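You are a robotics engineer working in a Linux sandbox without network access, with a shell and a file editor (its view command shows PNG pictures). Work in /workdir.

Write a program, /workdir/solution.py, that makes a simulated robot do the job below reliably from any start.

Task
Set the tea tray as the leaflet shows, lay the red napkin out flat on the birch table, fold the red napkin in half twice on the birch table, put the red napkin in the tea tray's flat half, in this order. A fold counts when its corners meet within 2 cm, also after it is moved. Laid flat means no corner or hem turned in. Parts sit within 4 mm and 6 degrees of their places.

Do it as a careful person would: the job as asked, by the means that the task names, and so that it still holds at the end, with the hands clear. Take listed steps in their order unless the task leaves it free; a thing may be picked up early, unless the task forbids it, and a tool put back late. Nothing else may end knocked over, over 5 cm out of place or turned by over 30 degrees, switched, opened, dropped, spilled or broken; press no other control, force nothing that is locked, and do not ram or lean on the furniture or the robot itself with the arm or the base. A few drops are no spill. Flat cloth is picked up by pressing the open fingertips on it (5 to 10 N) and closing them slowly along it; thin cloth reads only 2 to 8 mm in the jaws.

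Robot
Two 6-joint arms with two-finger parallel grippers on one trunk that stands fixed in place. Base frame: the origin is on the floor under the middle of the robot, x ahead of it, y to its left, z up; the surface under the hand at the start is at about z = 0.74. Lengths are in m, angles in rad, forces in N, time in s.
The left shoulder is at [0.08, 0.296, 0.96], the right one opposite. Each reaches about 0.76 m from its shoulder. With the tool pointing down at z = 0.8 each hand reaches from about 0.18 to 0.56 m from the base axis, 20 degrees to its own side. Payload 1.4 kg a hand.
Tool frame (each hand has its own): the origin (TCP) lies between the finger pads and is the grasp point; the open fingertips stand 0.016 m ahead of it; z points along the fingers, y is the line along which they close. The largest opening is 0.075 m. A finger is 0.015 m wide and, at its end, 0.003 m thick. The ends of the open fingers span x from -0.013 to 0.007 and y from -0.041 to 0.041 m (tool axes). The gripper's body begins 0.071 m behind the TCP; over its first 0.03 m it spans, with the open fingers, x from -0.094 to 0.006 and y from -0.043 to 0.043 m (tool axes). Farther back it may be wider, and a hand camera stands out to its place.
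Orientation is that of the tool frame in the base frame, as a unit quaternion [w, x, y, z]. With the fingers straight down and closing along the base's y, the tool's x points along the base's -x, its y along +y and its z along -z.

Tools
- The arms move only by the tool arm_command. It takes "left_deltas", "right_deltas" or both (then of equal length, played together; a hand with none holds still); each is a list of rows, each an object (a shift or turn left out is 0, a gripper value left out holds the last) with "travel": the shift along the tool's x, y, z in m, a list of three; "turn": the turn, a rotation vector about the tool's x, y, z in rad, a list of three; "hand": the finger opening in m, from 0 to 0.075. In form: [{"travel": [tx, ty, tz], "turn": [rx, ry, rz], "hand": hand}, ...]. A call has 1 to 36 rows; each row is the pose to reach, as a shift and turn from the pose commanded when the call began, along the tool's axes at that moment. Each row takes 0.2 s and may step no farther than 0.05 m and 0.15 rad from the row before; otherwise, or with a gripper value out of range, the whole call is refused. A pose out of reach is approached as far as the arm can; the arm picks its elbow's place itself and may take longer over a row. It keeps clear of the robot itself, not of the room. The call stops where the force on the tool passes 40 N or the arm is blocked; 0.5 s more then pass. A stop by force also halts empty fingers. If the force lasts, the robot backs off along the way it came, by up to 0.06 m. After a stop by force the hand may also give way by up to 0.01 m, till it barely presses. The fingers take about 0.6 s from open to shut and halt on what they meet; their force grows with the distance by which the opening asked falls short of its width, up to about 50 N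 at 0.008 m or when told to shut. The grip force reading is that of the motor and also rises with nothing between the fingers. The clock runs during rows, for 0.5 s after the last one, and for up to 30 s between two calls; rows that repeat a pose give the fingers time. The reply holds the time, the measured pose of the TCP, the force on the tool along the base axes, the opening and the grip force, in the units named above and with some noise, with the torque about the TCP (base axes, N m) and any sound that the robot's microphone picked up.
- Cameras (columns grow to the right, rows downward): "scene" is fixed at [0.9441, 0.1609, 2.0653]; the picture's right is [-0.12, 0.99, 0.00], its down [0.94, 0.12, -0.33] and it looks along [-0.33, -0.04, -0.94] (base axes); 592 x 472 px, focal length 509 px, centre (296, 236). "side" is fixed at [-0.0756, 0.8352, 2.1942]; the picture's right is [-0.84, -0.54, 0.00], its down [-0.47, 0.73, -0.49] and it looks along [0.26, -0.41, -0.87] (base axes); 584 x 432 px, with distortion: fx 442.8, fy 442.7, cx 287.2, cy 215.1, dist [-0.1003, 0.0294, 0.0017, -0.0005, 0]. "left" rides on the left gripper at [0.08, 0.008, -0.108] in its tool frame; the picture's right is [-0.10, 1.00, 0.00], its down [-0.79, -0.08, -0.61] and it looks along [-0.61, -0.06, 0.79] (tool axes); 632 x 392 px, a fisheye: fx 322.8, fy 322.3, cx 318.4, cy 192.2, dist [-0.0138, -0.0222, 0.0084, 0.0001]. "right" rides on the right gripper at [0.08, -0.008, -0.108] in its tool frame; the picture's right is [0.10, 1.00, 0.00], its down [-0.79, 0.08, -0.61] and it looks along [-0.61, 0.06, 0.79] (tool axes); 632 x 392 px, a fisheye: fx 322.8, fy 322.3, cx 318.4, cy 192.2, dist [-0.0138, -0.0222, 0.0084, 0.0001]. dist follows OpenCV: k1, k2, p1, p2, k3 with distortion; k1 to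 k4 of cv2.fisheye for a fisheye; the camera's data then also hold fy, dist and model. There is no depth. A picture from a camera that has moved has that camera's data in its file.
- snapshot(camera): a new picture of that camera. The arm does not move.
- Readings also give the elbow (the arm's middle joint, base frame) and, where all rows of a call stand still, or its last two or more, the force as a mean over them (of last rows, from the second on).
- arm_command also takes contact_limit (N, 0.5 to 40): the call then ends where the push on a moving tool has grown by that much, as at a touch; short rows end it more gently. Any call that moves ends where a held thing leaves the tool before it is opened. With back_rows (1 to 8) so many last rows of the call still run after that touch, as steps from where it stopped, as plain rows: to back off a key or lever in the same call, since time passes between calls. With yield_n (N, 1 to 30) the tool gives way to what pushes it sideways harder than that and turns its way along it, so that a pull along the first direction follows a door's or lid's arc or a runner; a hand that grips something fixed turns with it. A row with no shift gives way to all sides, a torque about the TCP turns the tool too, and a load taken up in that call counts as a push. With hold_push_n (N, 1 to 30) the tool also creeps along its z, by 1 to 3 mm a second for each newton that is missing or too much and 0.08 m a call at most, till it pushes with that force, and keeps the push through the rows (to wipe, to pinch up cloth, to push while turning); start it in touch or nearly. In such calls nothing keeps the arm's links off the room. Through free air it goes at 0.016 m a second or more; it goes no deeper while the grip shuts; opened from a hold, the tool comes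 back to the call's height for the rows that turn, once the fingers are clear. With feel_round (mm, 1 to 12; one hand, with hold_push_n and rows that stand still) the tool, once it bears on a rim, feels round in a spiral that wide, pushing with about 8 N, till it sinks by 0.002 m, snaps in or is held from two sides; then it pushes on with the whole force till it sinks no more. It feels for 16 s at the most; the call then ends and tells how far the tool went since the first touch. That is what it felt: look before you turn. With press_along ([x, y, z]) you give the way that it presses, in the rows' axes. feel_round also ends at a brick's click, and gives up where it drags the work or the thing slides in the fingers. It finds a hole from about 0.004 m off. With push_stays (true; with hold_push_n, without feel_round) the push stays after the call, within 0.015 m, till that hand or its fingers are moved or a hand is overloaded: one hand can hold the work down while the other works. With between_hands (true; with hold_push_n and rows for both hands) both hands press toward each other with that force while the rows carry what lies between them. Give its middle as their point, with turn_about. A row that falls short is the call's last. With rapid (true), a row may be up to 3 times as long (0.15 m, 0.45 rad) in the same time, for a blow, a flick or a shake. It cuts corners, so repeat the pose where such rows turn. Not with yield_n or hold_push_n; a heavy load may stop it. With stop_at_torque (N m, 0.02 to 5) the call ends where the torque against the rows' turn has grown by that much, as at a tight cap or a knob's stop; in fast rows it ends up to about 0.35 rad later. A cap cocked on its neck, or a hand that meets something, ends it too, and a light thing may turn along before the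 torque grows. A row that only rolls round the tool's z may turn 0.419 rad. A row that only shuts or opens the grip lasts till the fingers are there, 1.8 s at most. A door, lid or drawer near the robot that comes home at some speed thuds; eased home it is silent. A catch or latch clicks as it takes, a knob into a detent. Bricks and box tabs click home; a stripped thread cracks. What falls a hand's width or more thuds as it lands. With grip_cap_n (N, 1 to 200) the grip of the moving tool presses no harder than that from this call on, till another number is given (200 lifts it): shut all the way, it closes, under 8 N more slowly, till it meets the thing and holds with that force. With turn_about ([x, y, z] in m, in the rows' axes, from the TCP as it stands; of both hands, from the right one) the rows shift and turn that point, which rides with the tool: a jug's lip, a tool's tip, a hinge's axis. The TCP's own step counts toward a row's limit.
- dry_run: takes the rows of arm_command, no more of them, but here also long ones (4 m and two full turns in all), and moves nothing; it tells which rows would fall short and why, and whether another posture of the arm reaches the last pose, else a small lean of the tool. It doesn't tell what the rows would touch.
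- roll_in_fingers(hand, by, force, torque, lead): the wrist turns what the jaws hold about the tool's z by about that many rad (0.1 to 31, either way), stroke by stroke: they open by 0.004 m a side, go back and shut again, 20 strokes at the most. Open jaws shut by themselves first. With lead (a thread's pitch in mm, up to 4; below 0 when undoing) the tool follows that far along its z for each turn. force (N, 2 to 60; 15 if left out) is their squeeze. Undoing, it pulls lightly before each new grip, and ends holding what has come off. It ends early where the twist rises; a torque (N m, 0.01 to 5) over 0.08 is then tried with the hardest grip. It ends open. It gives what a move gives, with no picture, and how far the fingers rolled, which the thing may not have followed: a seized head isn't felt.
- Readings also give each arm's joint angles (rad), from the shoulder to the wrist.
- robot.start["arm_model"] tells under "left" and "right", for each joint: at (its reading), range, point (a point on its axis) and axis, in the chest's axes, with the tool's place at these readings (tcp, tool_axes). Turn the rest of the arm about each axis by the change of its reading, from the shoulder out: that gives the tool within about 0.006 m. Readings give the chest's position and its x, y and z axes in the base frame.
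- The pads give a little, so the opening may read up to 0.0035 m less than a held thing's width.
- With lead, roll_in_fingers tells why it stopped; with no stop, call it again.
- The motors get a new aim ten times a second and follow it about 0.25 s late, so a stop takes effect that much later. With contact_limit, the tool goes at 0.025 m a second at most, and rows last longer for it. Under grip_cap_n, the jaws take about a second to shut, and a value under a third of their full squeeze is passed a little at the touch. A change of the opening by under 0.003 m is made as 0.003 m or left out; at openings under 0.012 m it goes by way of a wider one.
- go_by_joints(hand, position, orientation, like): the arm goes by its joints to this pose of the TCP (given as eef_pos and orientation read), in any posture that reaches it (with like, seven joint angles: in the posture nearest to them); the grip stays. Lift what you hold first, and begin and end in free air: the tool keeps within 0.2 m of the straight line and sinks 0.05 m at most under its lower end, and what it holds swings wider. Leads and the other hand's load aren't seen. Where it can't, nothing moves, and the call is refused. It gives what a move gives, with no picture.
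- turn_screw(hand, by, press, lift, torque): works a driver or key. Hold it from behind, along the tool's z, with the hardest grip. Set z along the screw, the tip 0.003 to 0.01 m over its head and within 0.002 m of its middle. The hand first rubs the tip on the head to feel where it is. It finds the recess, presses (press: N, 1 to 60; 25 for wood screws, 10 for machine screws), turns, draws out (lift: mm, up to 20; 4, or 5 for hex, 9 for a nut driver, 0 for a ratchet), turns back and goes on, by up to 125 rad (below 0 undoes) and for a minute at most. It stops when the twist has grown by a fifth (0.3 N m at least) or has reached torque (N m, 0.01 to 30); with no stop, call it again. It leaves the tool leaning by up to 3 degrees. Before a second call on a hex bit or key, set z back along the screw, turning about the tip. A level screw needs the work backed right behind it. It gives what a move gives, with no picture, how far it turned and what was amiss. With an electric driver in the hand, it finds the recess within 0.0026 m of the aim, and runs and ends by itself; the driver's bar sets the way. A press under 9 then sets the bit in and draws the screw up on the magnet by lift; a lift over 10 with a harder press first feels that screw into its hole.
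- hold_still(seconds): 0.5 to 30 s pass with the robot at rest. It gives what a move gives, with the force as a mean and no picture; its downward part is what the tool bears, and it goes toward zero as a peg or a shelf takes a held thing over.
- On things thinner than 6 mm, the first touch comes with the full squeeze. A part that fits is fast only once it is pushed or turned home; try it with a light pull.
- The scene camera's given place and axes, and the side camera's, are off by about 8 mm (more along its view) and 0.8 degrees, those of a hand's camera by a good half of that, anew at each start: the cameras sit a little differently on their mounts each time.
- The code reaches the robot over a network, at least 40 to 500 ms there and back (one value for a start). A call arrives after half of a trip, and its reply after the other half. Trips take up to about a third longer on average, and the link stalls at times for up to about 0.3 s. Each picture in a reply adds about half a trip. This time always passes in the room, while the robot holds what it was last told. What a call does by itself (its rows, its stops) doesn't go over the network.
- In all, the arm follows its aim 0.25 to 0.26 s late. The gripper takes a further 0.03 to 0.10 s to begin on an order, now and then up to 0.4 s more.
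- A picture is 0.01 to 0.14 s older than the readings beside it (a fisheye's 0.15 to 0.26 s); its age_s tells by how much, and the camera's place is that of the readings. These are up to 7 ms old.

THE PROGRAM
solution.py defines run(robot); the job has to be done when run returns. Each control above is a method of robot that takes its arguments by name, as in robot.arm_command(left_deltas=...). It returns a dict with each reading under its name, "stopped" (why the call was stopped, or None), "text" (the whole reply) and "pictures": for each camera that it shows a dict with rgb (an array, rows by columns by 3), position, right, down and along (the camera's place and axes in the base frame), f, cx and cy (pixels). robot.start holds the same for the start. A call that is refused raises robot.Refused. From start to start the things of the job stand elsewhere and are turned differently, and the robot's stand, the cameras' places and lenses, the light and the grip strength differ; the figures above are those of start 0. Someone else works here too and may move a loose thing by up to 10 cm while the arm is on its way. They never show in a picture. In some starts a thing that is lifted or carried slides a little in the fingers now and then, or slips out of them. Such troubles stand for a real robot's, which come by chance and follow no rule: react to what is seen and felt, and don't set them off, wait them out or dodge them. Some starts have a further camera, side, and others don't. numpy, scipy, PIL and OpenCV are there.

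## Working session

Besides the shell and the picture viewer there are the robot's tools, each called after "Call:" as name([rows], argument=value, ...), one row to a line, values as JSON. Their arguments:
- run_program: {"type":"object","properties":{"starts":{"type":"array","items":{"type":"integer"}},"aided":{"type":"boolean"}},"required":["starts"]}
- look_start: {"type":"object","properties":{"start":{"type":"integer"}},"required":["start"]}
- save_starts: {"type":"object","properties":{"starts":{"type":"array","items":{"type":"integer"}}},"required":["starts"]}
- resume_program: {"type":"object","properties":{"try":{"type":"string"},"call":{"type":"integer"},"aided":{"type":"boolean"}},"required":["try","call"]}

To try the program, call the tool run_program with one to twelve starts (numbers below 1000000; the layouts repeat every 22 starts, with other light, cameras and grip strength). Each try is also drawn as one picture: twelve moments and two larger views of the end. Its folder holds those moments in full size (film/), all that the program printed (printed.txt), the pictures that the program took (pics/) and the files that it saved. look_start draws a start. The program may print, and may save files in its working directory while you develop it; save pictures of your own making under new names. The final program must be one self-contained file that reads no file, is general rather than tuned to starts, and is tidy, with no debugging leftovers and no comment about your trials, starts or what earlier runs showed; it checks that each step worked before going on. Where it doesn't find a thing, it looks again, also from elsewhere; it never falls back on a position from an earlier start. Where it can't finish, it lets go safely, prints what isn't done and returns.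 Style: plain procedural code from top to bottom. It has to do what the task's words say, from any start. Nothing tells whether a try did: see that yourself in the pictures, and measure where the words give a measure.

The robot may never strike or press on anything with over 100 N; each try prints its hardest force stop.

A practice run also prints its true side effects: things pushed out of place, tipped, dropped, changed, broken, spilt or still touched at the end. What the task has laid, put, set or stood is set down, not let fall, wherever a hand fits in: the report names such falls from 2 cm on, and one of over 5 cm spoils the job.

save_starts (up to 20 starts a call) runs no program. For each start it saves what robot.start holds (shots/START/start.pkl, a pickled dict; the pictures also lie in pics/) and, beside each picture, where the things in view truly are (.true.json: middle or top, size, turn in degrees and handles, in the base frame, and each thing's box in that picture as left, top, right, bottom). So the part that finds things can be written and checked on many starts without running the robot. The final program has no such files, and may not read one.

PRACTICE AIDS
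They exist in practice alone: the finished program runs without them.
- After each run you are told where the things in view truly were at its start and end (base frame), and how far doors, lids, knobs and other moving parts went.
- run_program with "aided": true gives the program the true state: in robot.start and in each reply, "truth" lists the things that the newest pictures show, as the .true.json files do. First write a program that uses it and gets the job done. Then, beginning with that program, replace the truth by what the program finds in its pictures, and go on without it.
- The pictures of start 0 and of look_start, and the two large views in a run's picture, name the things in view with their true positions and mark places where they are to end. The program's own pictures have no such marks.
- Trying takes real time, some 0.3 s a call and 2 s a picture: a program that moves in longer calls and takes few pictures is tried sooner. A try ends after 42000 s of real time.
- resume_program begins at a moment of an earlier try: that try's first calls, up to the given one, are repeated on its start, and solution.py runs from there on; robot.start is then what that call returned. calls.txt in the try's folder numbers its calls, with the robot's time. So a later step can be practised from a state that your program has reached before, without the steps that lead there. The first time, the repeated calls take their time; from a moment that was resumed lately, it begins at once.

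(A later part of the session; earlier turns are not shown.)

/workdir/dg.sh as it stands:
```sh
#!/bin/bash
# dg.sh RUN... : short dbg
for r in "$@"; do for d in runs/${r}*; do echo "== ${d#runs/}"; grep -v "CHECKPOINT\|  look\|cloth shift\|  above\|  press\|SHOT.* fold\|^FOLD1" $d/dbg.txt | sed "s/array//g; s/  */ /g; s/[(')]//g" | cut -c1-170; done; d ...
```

```bash
cd /workdir; ./dg.sh 09[4-6] | grep -v "^SHOT.* \(ridge\|took\|up\)\| fold " | cut -c1-150; python3 t55.py 094,095,096 ridge,took,up,laid,fold2 7 0.72
```

```text
== 094_start208
0.06, 0.04, 0.007, 0.045
 pinch {l: 0.0023, [ 4.4, -5.1, -0.9]}
 ridge w 0.0023 0.0448 F 34.4 0.1 len [283. 286. 7. 6.] z [1. 3. 1. 1.]
 off [-1. -0. -0.]
 took w 0.0023 0.003 F 34.7 17.1 len [233. 236. 5. 2.] z [1. 3. 1. 1.]
 up w 0.0023 0.003 F 35.0 16.9 len [175. 176. 5. 4.] z [1. 2. 1. 1.]
SHOT 45 hang t 380 open 0.09 top 210 sides [18, 13, 4, 12] diag [11, 12] z [54, 61, 50, 50] w [23, 30]
SHOT 48 laid t 386 open 0.2 top 50 sides [5, 7, 9, 7] diag [10, 9] z [1, 3, 2, 1] w [23, 34]
 !! 52 390.8 [right hand out of reach, approached as far as the arm can: row 6 row 6: joint 4 at its end 1 is at the shoulder; short by 0.006 m and 0.
FOLD2 10:7 20:10 21:4 30:8 31:8 32:8 [134. 159. 149. 152.] 4 0.229
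 at [[8, 8], [4, 2], [0, 1], [0, 9]]
== 095_start208
0.09, 0.035, 0.014, 0.045
 pinch {l: 0.0023, [ 4.7, -3. , -0.8]}
 ridge w 0.0023 0.0448 F 38.4 0.1 len [254. 257. 8. 6.] z [1. 3. 1. 1.]
 off [ 1. -0. -0.]
 took w 0.0023 0.0027 F 38.1 20.1 len [182. 179. 2. 2.] z [1. 2. 1. 1.]
 up w 0.0023 0.0027 F 38.2 20.3 len [99. 73. 25. 14.] z [10. 7. 1. 1.]
SHOT 45 hang t 384 open 0.1 top 224 sides [55, 35, 29, 12] diag [37, 48] z [77, 99, 79, 72] w [23, 27]
SHOT 48 laid t 390 open 0.16 top 63 sides [42, 53, 9, 16] diag [24, 46] z [1, 37, 7, 7] w [23, 27]
 !! 50 391.7 [right hand out of reach, approached as far as the arm can: row 5 row 5: joint 4 at its end 1 is at the shoulder; short by 0.004 m and 0.
 !! 52 393.7 [right hand out of reach, approached as far as the arm can: row 2 row 2: joint 4 at its end 1 is at the shoulder; short by 0.011 m and 0.
FOLD2 10:10 20:28 21:22 30:15 31:10 32:14 [151. 153. 153. 141.] 6 0.229
 at [[-3, 28], [-3, 21], [-2, 0], [-7, 13]]
== 096_start207
0.06, 0.04, 0.007, 0.045
 pinch {l: 0.0015, [ 1.7, -7. , -0.6]}
 ridge w 0.0015 0.045 F 51.5 0.0 len [296. 312. 20. 6.] z [1. 8. 1. 1.]
 off [-0. -1. -1.]
 took w 0.0015 0.0022 F 51.4 14.5 len [273. 309. 22. 17.] z [2. 8. 1. 2.]
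 up w 0.0015 0.0022 F 51.4 14.5 len [223. 303. 53. 36.] z [1. 7. 1. 2.]
SHOT 45 hang t 336 open 0.13 top 191 sides [30, 179, 102, 109] diag [165, 134] z [35, 51, -44, 1] w [15, 22]
SHOT 48 laid t 341 open 0.3 top 34 sides [16, 140, 29, 142] diag [126, 155] z [1, 8, -29, -28] w [15, 22]
 !! 52 345.5 [right hand out of reach, approached as far as the arm can: row 5 row 5: joint 4 at its end 1 is at the shoulder; short by 0.007 m and 0.
FOLD2 10:16 20:131 21:146 30:143 31:156 32:29 [246. 154. 145. 251.] 34 0.306
 at [[-11, 7], [1, -2], [-64, 122], [-45, 143]]
```

View /workdir/v/a.png

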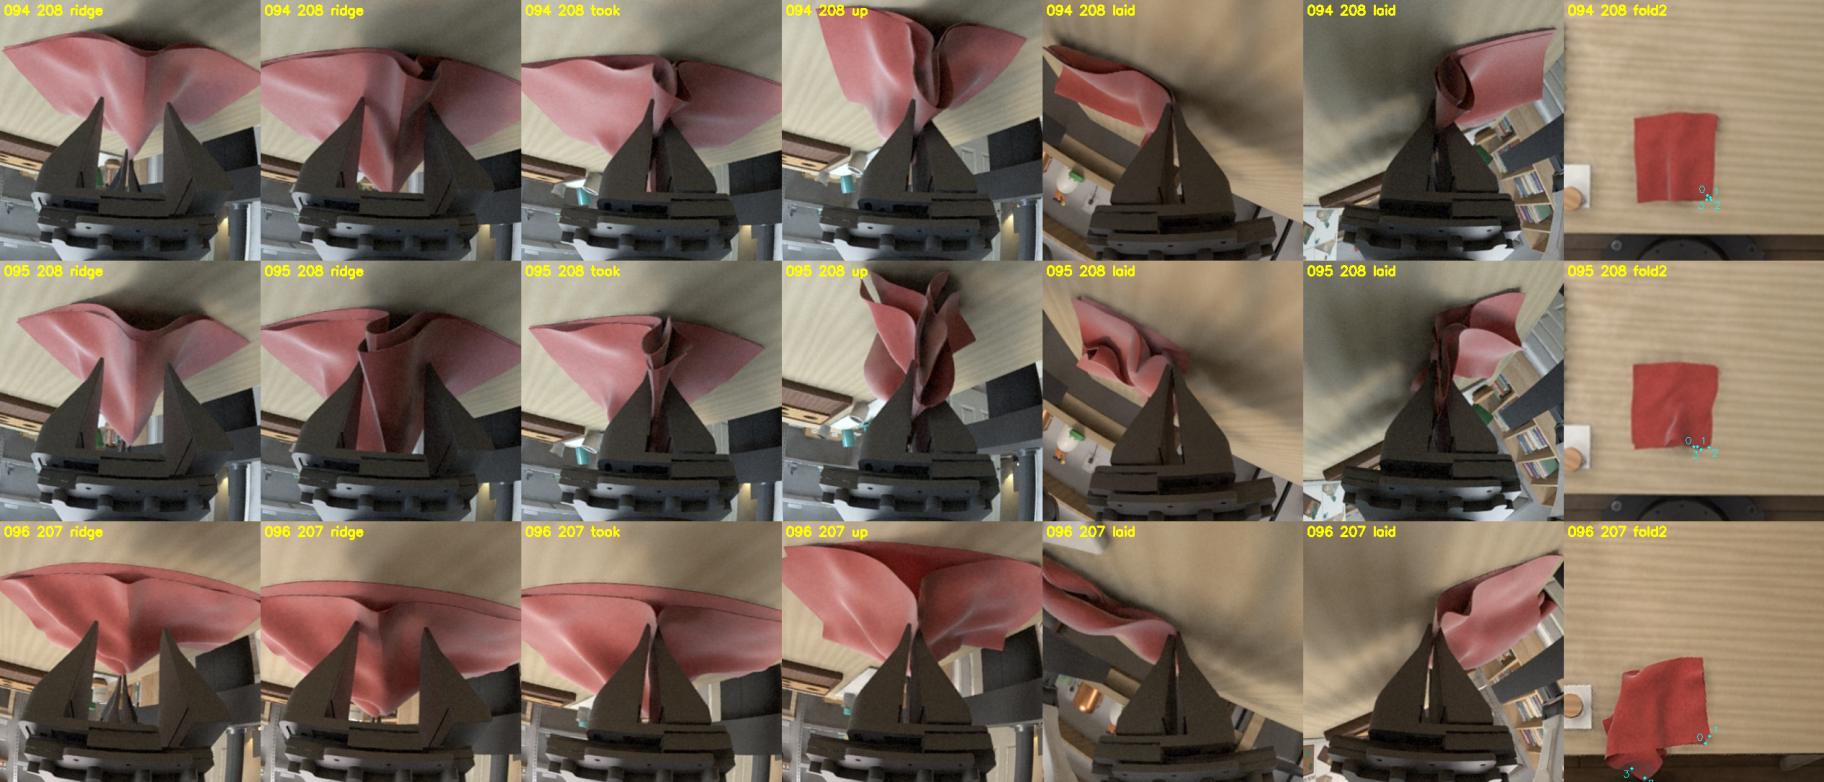

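```bash
cd /workdir && wc -l src/*.py src_dev.py exp/f1.py exp/o4.py && cat exp/o4.py
```

```text
   281 src/a_base.py
   272 src/b_vision.py
   246 src/c_room.py
   590 src/d_parts.py
   136 src/e_cloth.py
   377 src/f_hands.py
   216 src/g_lay.py
   122 src/h_fold.py
    51 src_dev.py
    36 exp/f1.py
    34 exp/o4.py
  2361 total
STATE={207:'054_start207',208:'054_start208',198:'054_start198',218:'054_start218',201:'054_start201'}
def tell(w,tag):
    c=tcorners(w); r=w['reading']; print(' ',tag,'w',r['left_width'],r['right_width'],'F',r['left_grip_force'],r['right_grip_force'],'len',np.round(np.linalg.norm([c[0]-c[1],c[2]-c[3],c[1]-c[2],c[0]-c[3]],axis=1)*1000),'z',np.round((c[:,2]-.74)*1000))
def report(w):
    red,o=seen(w,'fold2'); c=four_corners(o); k=np.linalg.norm(c-tcorners(w)[:,:2].mean(0),axis=1).argmin()
    print('  at',np.round(turned(tcorners(w)[:,:2]-c[k],-bearing(sides_of(c)[k]))*1000).astype(int).tolist())
    return red,o
def finish(w,routes,lag=0):
    done=carry(w,routes,.1,lag)
    w["crease"]=[tip_of(hand_pose(w,hand))[:2] for hand in HANDS]
    shot(w,'laid',HANDS)
    let_down(w,HANDS,(tip_of(routes["left"][-2])-tip_of(routes["left"][-1]))[:2])
    return report(w)
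def ridge(w,red,o,high,inset,level,wide):
    mid=side_middles(o); k=creased_side(w,o); line=middle_line(mid,k,(.012,inset))
    mark,routes=plan_fold(w,[line],second_fold_places(w)); print('  fold',round(mark,2),routes and describe(routes))
    e=np.r_[unit(line['right']-line['left']),0]; span=np.linalg.norm(line['right']-line['left'])
    T=hover(w,{h:r[0] for h,r in routes.items()},red,PINCH,True)
    move(w,'right',shifted(T['right'],.06*UP+.03*e),speed=.08,grip=wide)
    pinch(w,press(w,{'left':T['left']},{'left':9}),{'left':0*UP})
    toward_h=span-np.sqrt(span**2-(high-level)**2)
    move(w,'left',shifted(T['left'],high*UP+.5*toward_h*e),speed=.05,rest=2); shot(w,'ridge',['right']); tell(w,'ridge')
    G=shifted(T['right'],level*UP-.5*toward_h*e)
    move(w,'right',shifted(G,.03*UP+.01*e),shifted(G,.004*UP),speed=.05); settle(w,['right']); move(w,'right',G,speed=.03,rest=2); shot(w,'ridge',['right'])
    print('  off',np.round((tip_of(hand_pose(w,'right'))-tip_of(G))*1000))
    for x in (wide/2,.01,0,0): play(w,{'right':[G]},{'right':x})
    shot(w,'took',['right']); tell(w,'took')
    move_hands(w,{h:[shifted(T[h],(high+.005)*UP)] for h in HANDS},.05,rest=1); shot(w,'up',['right']); tell(w,'up')
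    finish(w,{h:[r[0]]+r[1+(high>.05):] for h,r in routes.items()})
def run(robot):
    w=resumed(robot,'/workdir/runs/%s/w_fold1.pkl'%STATE[start_number()])
    red,o=see_napkin(w)
    a={94:(.06,.04,.007,.045),95:(.09,.035,.014,.045),96:(.06,.04,.007,.045)}[run_number()]; print(a)
    ridge(w,red,o,*a)
```

```bash
cd /workdir && cat src/a_base.py
```

```text
"""Set the tea tray, lay the napkin flat, fold it twice and put it in the tray.

Poses are 4 x 4 matrices in the base frame; lengths are in metres and angles in radians.
The dict `w` holds all that the program knows about the robot and the room.
"""
import cv2
import numpy as np
from scipy.optimize import least_squares
from scipy.spatial.distance import cdist
from scipy.spatial.transform import Rotation

HANDS = ("left", "right")
JOINTS = [0, 1, 3, 4, 5, 6]            # the readings list a seventh joint, which is rigid
TABLE_Z = 0.74
OPEN = 0.075
TIP = 0.016                            # the fingertips stand this far ahead of the TCP
UP = np.array([0.0, 0.0, 1.0])
DEG = np.pi / 180


# ---------------------------------------------------------------- geometry

def unit(v):
    v = np.asarray(v, float)
    return v / np.maximum(np.linalg.norm(v, axis=-1, keepdims=True), 1e-12)


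def rot(v):
    """Rotation matrix of a rotation vector."""
    x, y, z = v
    angle = np.sqrt(x * x + y * y + z * z) + 1e-12
    k = np.array([[0, -z, y], [z, 0, -x], [-y, x, 0]]) / angle
    return np.eye(3) + np.sin(angle) * k + (1 - np.cos(angle)) * k @ k


def rotvec(matrix):
    return Rotation.from_matrix(matrix).as_rotvec()


def pose(position=(0, 0, 0), turn=np.eye(3)):
    matrix = np.eye(4)
    matrix[:3, :3], matrix[:3, 3] = turn, position
    return matrix


def small_motion(x):
    return pose(x[:3], rot(x[3:6]))


def on_table(place):
    """Pose of a thing that lies on the table at (x, y, yaw)."""
    return pose((place[0], place[1], TABLE_Z), rot((0, 0, place[2])))


def inverse(matrix):
    return pose(-matrix[:3, :3].T @ matrix[:3, 3], matrix[:3, :3].T)


def apply(matrix, points):
    return np.asarray(points, float) @ matrix[:3, :3].T + matrix[:3, 3]


def shifted(matrix, by):
    return pose(matrix[:3, 3] + by, matrix[:3, :3])


def tool(azimuth, lean):
    """Tool axes: level fingers that point down, leaned by `lean` toward `azimuth`."""
    return rot((0, 0, azimuth)) @ rot((0, -lean, 0)) @ np.diag([-1.0, 1.0, -1.0])


def between(a, b, share):
    turn = rot(share * rotvec(b[:3, :3] @ a[:3, :3].T))
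    return pose(a[:3, 3] + share * (b[:3, 3] - a[:3, 3]), turn @ a[:3, :3])


def apart(a, b):
    """Distance and angle between two poses."""
    return np.linalg.norm(a[:3, 3] - b[:3, 3]), np.linalg.norm(rotvec(a[:3, :3] @ b[:3, :3].T))


# ---------------------------------------------------------------- the arms' kinematics

def forward(arm, q):
    """Tool pose and the joints' places for joint angles q."""
    turn, shift, places = np.eye(3), np.zeros(3), []
    for point, axis, angle in zip(arm["points"], arm["axes"], q - arm["at"]):
        places.append(turn @ point + shift)
        step = rot(turn @ axis * angle)
        turn, shift = step @ turn, step @ (shift - places[-1]) + places[-1]
    return pose(shift, turn) @ arm["tool"], np.array(places)


def make_arm(start, hand):
    """Link lengths and joint directions, from the model that the robot gives of itself."""
    model, chest = start["arm_model"][hand], np.array(start["chest position"])
    arm = {"points": np.array(model["point"])[JOINTS] + chest, "axes": unit(np.array(model["axis"])[JOINTS]),
           "at": np.array(model["at"])[JOINTS], "range": np.array(model["range"])[JOINTS],
           "tool": pose(model["tcp"] + chest, Rotation.from_matrix(np.transpose(model["tool_axes"])).as_matrix())}
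    square = np.array([0, 0, np.pi / 2, 0, np.pi / 2, 0])
    tip, places = forward(arm, square)
    axes = [rotvec(forward(arm, square + step)[0][:3, :3] @ tip[:3, :3].T) for step in np.eye(6)]
    wrist = np.array([places[4, 0], places[0, 1], places[5, 2]])
    fore = places[3] - places[2]
    arm.update(base=places[0], shoulder=places[1] - places[0], upper=places[2, 2] - places[1, 2],
               fore=np.hypot(fore[0], fore[2]), crank=np.arctan2(fore[2], fore[0]), link=wrist[0] - places[3, 0],
               wrist=apply(inverse(tip), wrist), signs=np.sign([axes[0][2], axes[4][2], axes[5][0]]))
    return arm


def solve_joints(arm, target):
    """Joint angles for a tool pose, or for each of many. Out of reach, the elbow's bend comes out below zero."""
    wrist = np.moveaxis(target[..., :3, :3] @ arm["wrist"] + target[..., :3, 3] - arm["base"], -1, 0)
    swing = np.arctan2(wrist[1], wrist[0])
    x, y, z = np.moveaxis(target[..., :3, 1:3], (-2, -1), (0, 1))
    x, y = np.cos(swing) * x + np.sin(swing) * y, np.cos(swing) * y - np.sin(swing) * x
    pitch, yaw = np.arctan2(-z[1], x[1]), np.arcsin(np.clip(y[1], -1, 1))
    roll = np.arctan2(np.sin(pitch) * x[0] + np.cos(pitch) * z[0],
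                      np.cos(yaw) * y[0] - np.sin(yaw) * (np.cos(pitch) * x[0] - np.sin(pitch) * z[0]))
    out = np.hypot(wrist[0], wrist[1]) - arm["shoulder"][0] - arm["link"] * np.cos(pitch)
    high = wrist[2] - arm["shoulder"][2] + arm["link"] * np.sin(pitch)
    cosine = (out ** 2 + high ** 2 - arm["upper"] ** 2 - arm["fore"] ** 2) / (2 * arm["upper"] * arm["fore"])
    bend = np.arccos(np.clip(cosine, -1, 1))
    lift = np.arctan2(out, high) - np.arctan2(arm["fore"] * np.sin(bend), arm["upper"] + arm["fore"] * np.cos(bend))
    elbow = bend + arm["crank"]
    return np.stack([arm["signs"][0] * swing, lift, elbow - np.maximum(cosine - 1, 0), pitch - lift - elbow + np.pi / 2,
                     np.pi / 2 + arm["signs"][1] * yaw, arm["signs"][2] * roll], -1)


# Per arm: joint offsets (6), sag of the three lifting joints (3), the base's seat (6), the camera's seat (6).
ARM_SIGMA = np.r_[[0.05] * 6, [0.04] * 3, [0.006] * 3, [0.012] * 3, 0.0035, 0.0035, 0.006, [0.006] * 3]


def base_seat(arm, errors):
    return pose(arm["base"]) @ small_motion(errors[9:15]) @ pose(-arm["base"])


def correction(arm, errors, q):
    """The motion that takes the tool from where it is read to where it is."""
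    read, places = forward(arm, q)
    levers = np.linalg.norm(apply(read, (-0.04, 0, -0.15))[:2] - places[1:4, :2], axis=1) - (0.3, 0.3, 0.06)
    offsets = errors[:6] + np.r_[0, errors[6:9] * levers * 3, 0, 0]
    return base_seat(arm, errors) @ forward(arm, q + offsets)[0] @ inverse(read)


def best_correction(w, hand, q):
    """The same, with what the hand's last picture added."""
    return w["local"][hand] @ correction(w["arms"][hand], w["errors"][hand], q)


def as_read(w, hand, target):
    """The pose that the arm will read when its tool truly is at `target`."""
    read = target
    for _ in range(3):
        read = inverse(best_correction(w, hand, solve_joints(w["arms"][hand], read))) @ target
    return read


def joint_room(w, hand, target):
    """How far the arm is from being stretched out and its joints from their ends (below 0: out of reach)."""
    arm, errors = w["arms"][hand], w["errors"][hand]
    q = solve_joints(arm, inverse(base_seat(arm, errors)) @ target)
    bend = q[..., 2] - arm["crank"] - max(errors[2], 0)
    ends = np.minimum(q - errors[:6] - arm["range"][:, 0], arm["range"][:, 1] - q + errors[:6]).min(-1)
    return np.minimum(ends, 0.98 - np.cos(np.maximum(bend, 0)) + np.minimum(bend, 0))


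def joints_now(w, hand):
    return np.array(w["reading"][hand + "_joint angles"])[JOINTS]


def read_pose(w, hand):
    s, x, y, z = w["reading"][hand + "_orientation"]
    return pose(w["reading"][hand + "_eef_pos"], Rotation.from_quat([x, y, z, s]).as_matrix())


def hand_pose(w, hand):
    return best_correction(w, hand, joints_now(w, hand)) @ read_pose(w, hand)


def opening(w, hand):
    return w["reading"][hand + "_width"]


# ---------------------------------------------------------------- moving

def play(w, paths, grips=None, **options):
    """Run rows of tool poses, one list per hand; `grips` holds an opening, or one per row. True if all ran."""
    count = max(len(path) for path in paths.values())
    for first in range(0, count, 36):
        rows = {}
        for hand, path in paths.items():
            rows[hand + "_deltas"] = []
            origin = inverse(w["commanded"][hand])
            for index in range(first, min(first + 36, count)):
                w["commanded"][hand] = as_read(w, hand, path[min(index, len(path) - 1)])
                step = origin @ w["commanded"][hand]
                row = {"travel": step[:3, 3].tolist(), "turn": rotvec(step[:3, :3]).tolist()}
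                if grips and hand in grips:
                    row["hand"] = float(np.clip(np.broadcast_to(grips[hand], count)[index], 0, OPEN))
                rows[hand + "_deltas"].append(row)
        w["reading"] = w["robot"].arm_command(**rows, **options)
        cut_short = bool(w["reading"]["stopped"]) or "out of reach" in w["reading"]["text"]
        if cut_short or "hold_push_n" in options:
            for hand in paths:
                w["commanded"][hand] = read_pose(w, hand)
        if cut_short:
            return False
    return True


def aim(w, hand):
    """Where the tool has been told to be."""
    commanded = w["commanded"][hand]
    return best_correction(w, hand, solve_joints(w["arms"][hand], commanded)) @ commanded


def rows_along(routes, speed):
    """Rows that lead each hand through its list of poses, in step, with a soft start and end."""
    legs = [max(max(apart(a, b)[0] / speed, apart(a, b)[1] / min(0.6, 5 * speed)) for a, b in pairs) + 1e-6
            for pairs in zip(*[zip(route, route[1:]) for route in routes.values()])]
    marks = np.r_[0, np.cumsum(legs)]
    count = int(np.ceil(marks[-1] / 0.2))
    pace = np.r_[0.5, np.ones(count - 1), 0.5] if count > 1 else np.ones(1)
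    steps = np.interp(np.cumsum(pace) / pace.sum() * marks[-1], marks, np.arange(len(marks)))
    legs = np.minimum(steps.astype(int), len(legs) - 1)
    return {hand: [between(route[leg], route[leg + 1], step - leg) for step, leg in zip(steps, legs)]
            for hand, route in routes.items()}


def move_hands(w, routes, speed=0.2, grips=None, rest=0, **options):
    """Move one or both hands through their lists of poses."""
    paths = rows_along({hand: [aim(w, hand)] + list(route) for hand, route in routes.items()}, speed)
    return play(w, {hand: path + path[-1:] * rest for hand, path in paths.items()}, grips, **options)


def move(w, hand, *route, speed=0.2, grip=None, rest=0, **options):
    return move_hands(w, {hand: route}, speed, None if grip is None else {hand: grip}, rest, **options)


def come_to_rest(w):
    """Wait till the soft joints have stopped creeping."""
    for _ in range(5):
        before = [read_pose(w, hand) for hand in HANDS]
        w["reading"] = w["robot"].hold_still(seconds=0.5)
        if max(apart(a, read_pose(w, hand))[0] for a, hand in zip(before, HANDS)) < 0.0003:
            break


def sink_to(w, hand, target, **options):
    """Go down to a pose and rest there. Friction leaves the joints off their aim, by the same amount after each
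    such descent, so from here on the reading is taken for the aim."""
    done = move(w, hand, target, speed=0.04, **options)
    come_to_rest(w)
    w["commanded"][hand] = read_pose(w, hand)
    print("    sunk", np.round((hand_pose(w, hand)[:3, 3] - target[:3, 3]) * 1000, 1))  #DBG
    return done


def come_down(w, hand, target, grip=None):
    """Reach a pose in free air from above, with every joint coming from the same side as the last time."""
    aside = 0.008 * unit(np.cross(UP, target[:3, 3] - w["arms"][hand]["base"]))
    move(w, hand, shifted(target, 0.012 * UP + aside), shifted(target, 0.012 * UP), speed=0.06, grip=grip)
    return sink_to(w, hand, target)


def set_grip(w, hand, width, rows=2, **options):
    return play(w, {hand: [aim(w, hand)] * rows}, {hand: width}, **options)


def make_world(robot):
    w = {"robot": robot, "reading": robot.start, "arms": {hand: make_arm(robot.start, hand) for hand in HANDS},
         "errors": {hand: np.zeros(len(ARM_SIGMA)) for hand in HANDS},
         "local": {hand: np.eye(4) for hand in HANDS}, "parts": {}, "set": [], "held": {},
         "chance": np.random.default_rng(0),
         "fixed": [name for name in robot.start["pictures"] if name not in HANDS]}
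    w["errors"].update({name: np.zeros(6) for name in w["fixed"]})
    w["commanded"] = {hand: read_pose(w, hand) for hand in HANDS}
    w["mounts"] = {hand: inverse(read_pose(w, hand)) @ stated_pose(robot.start["pictures"][hand]) for hand in HANDS}
    return w
```

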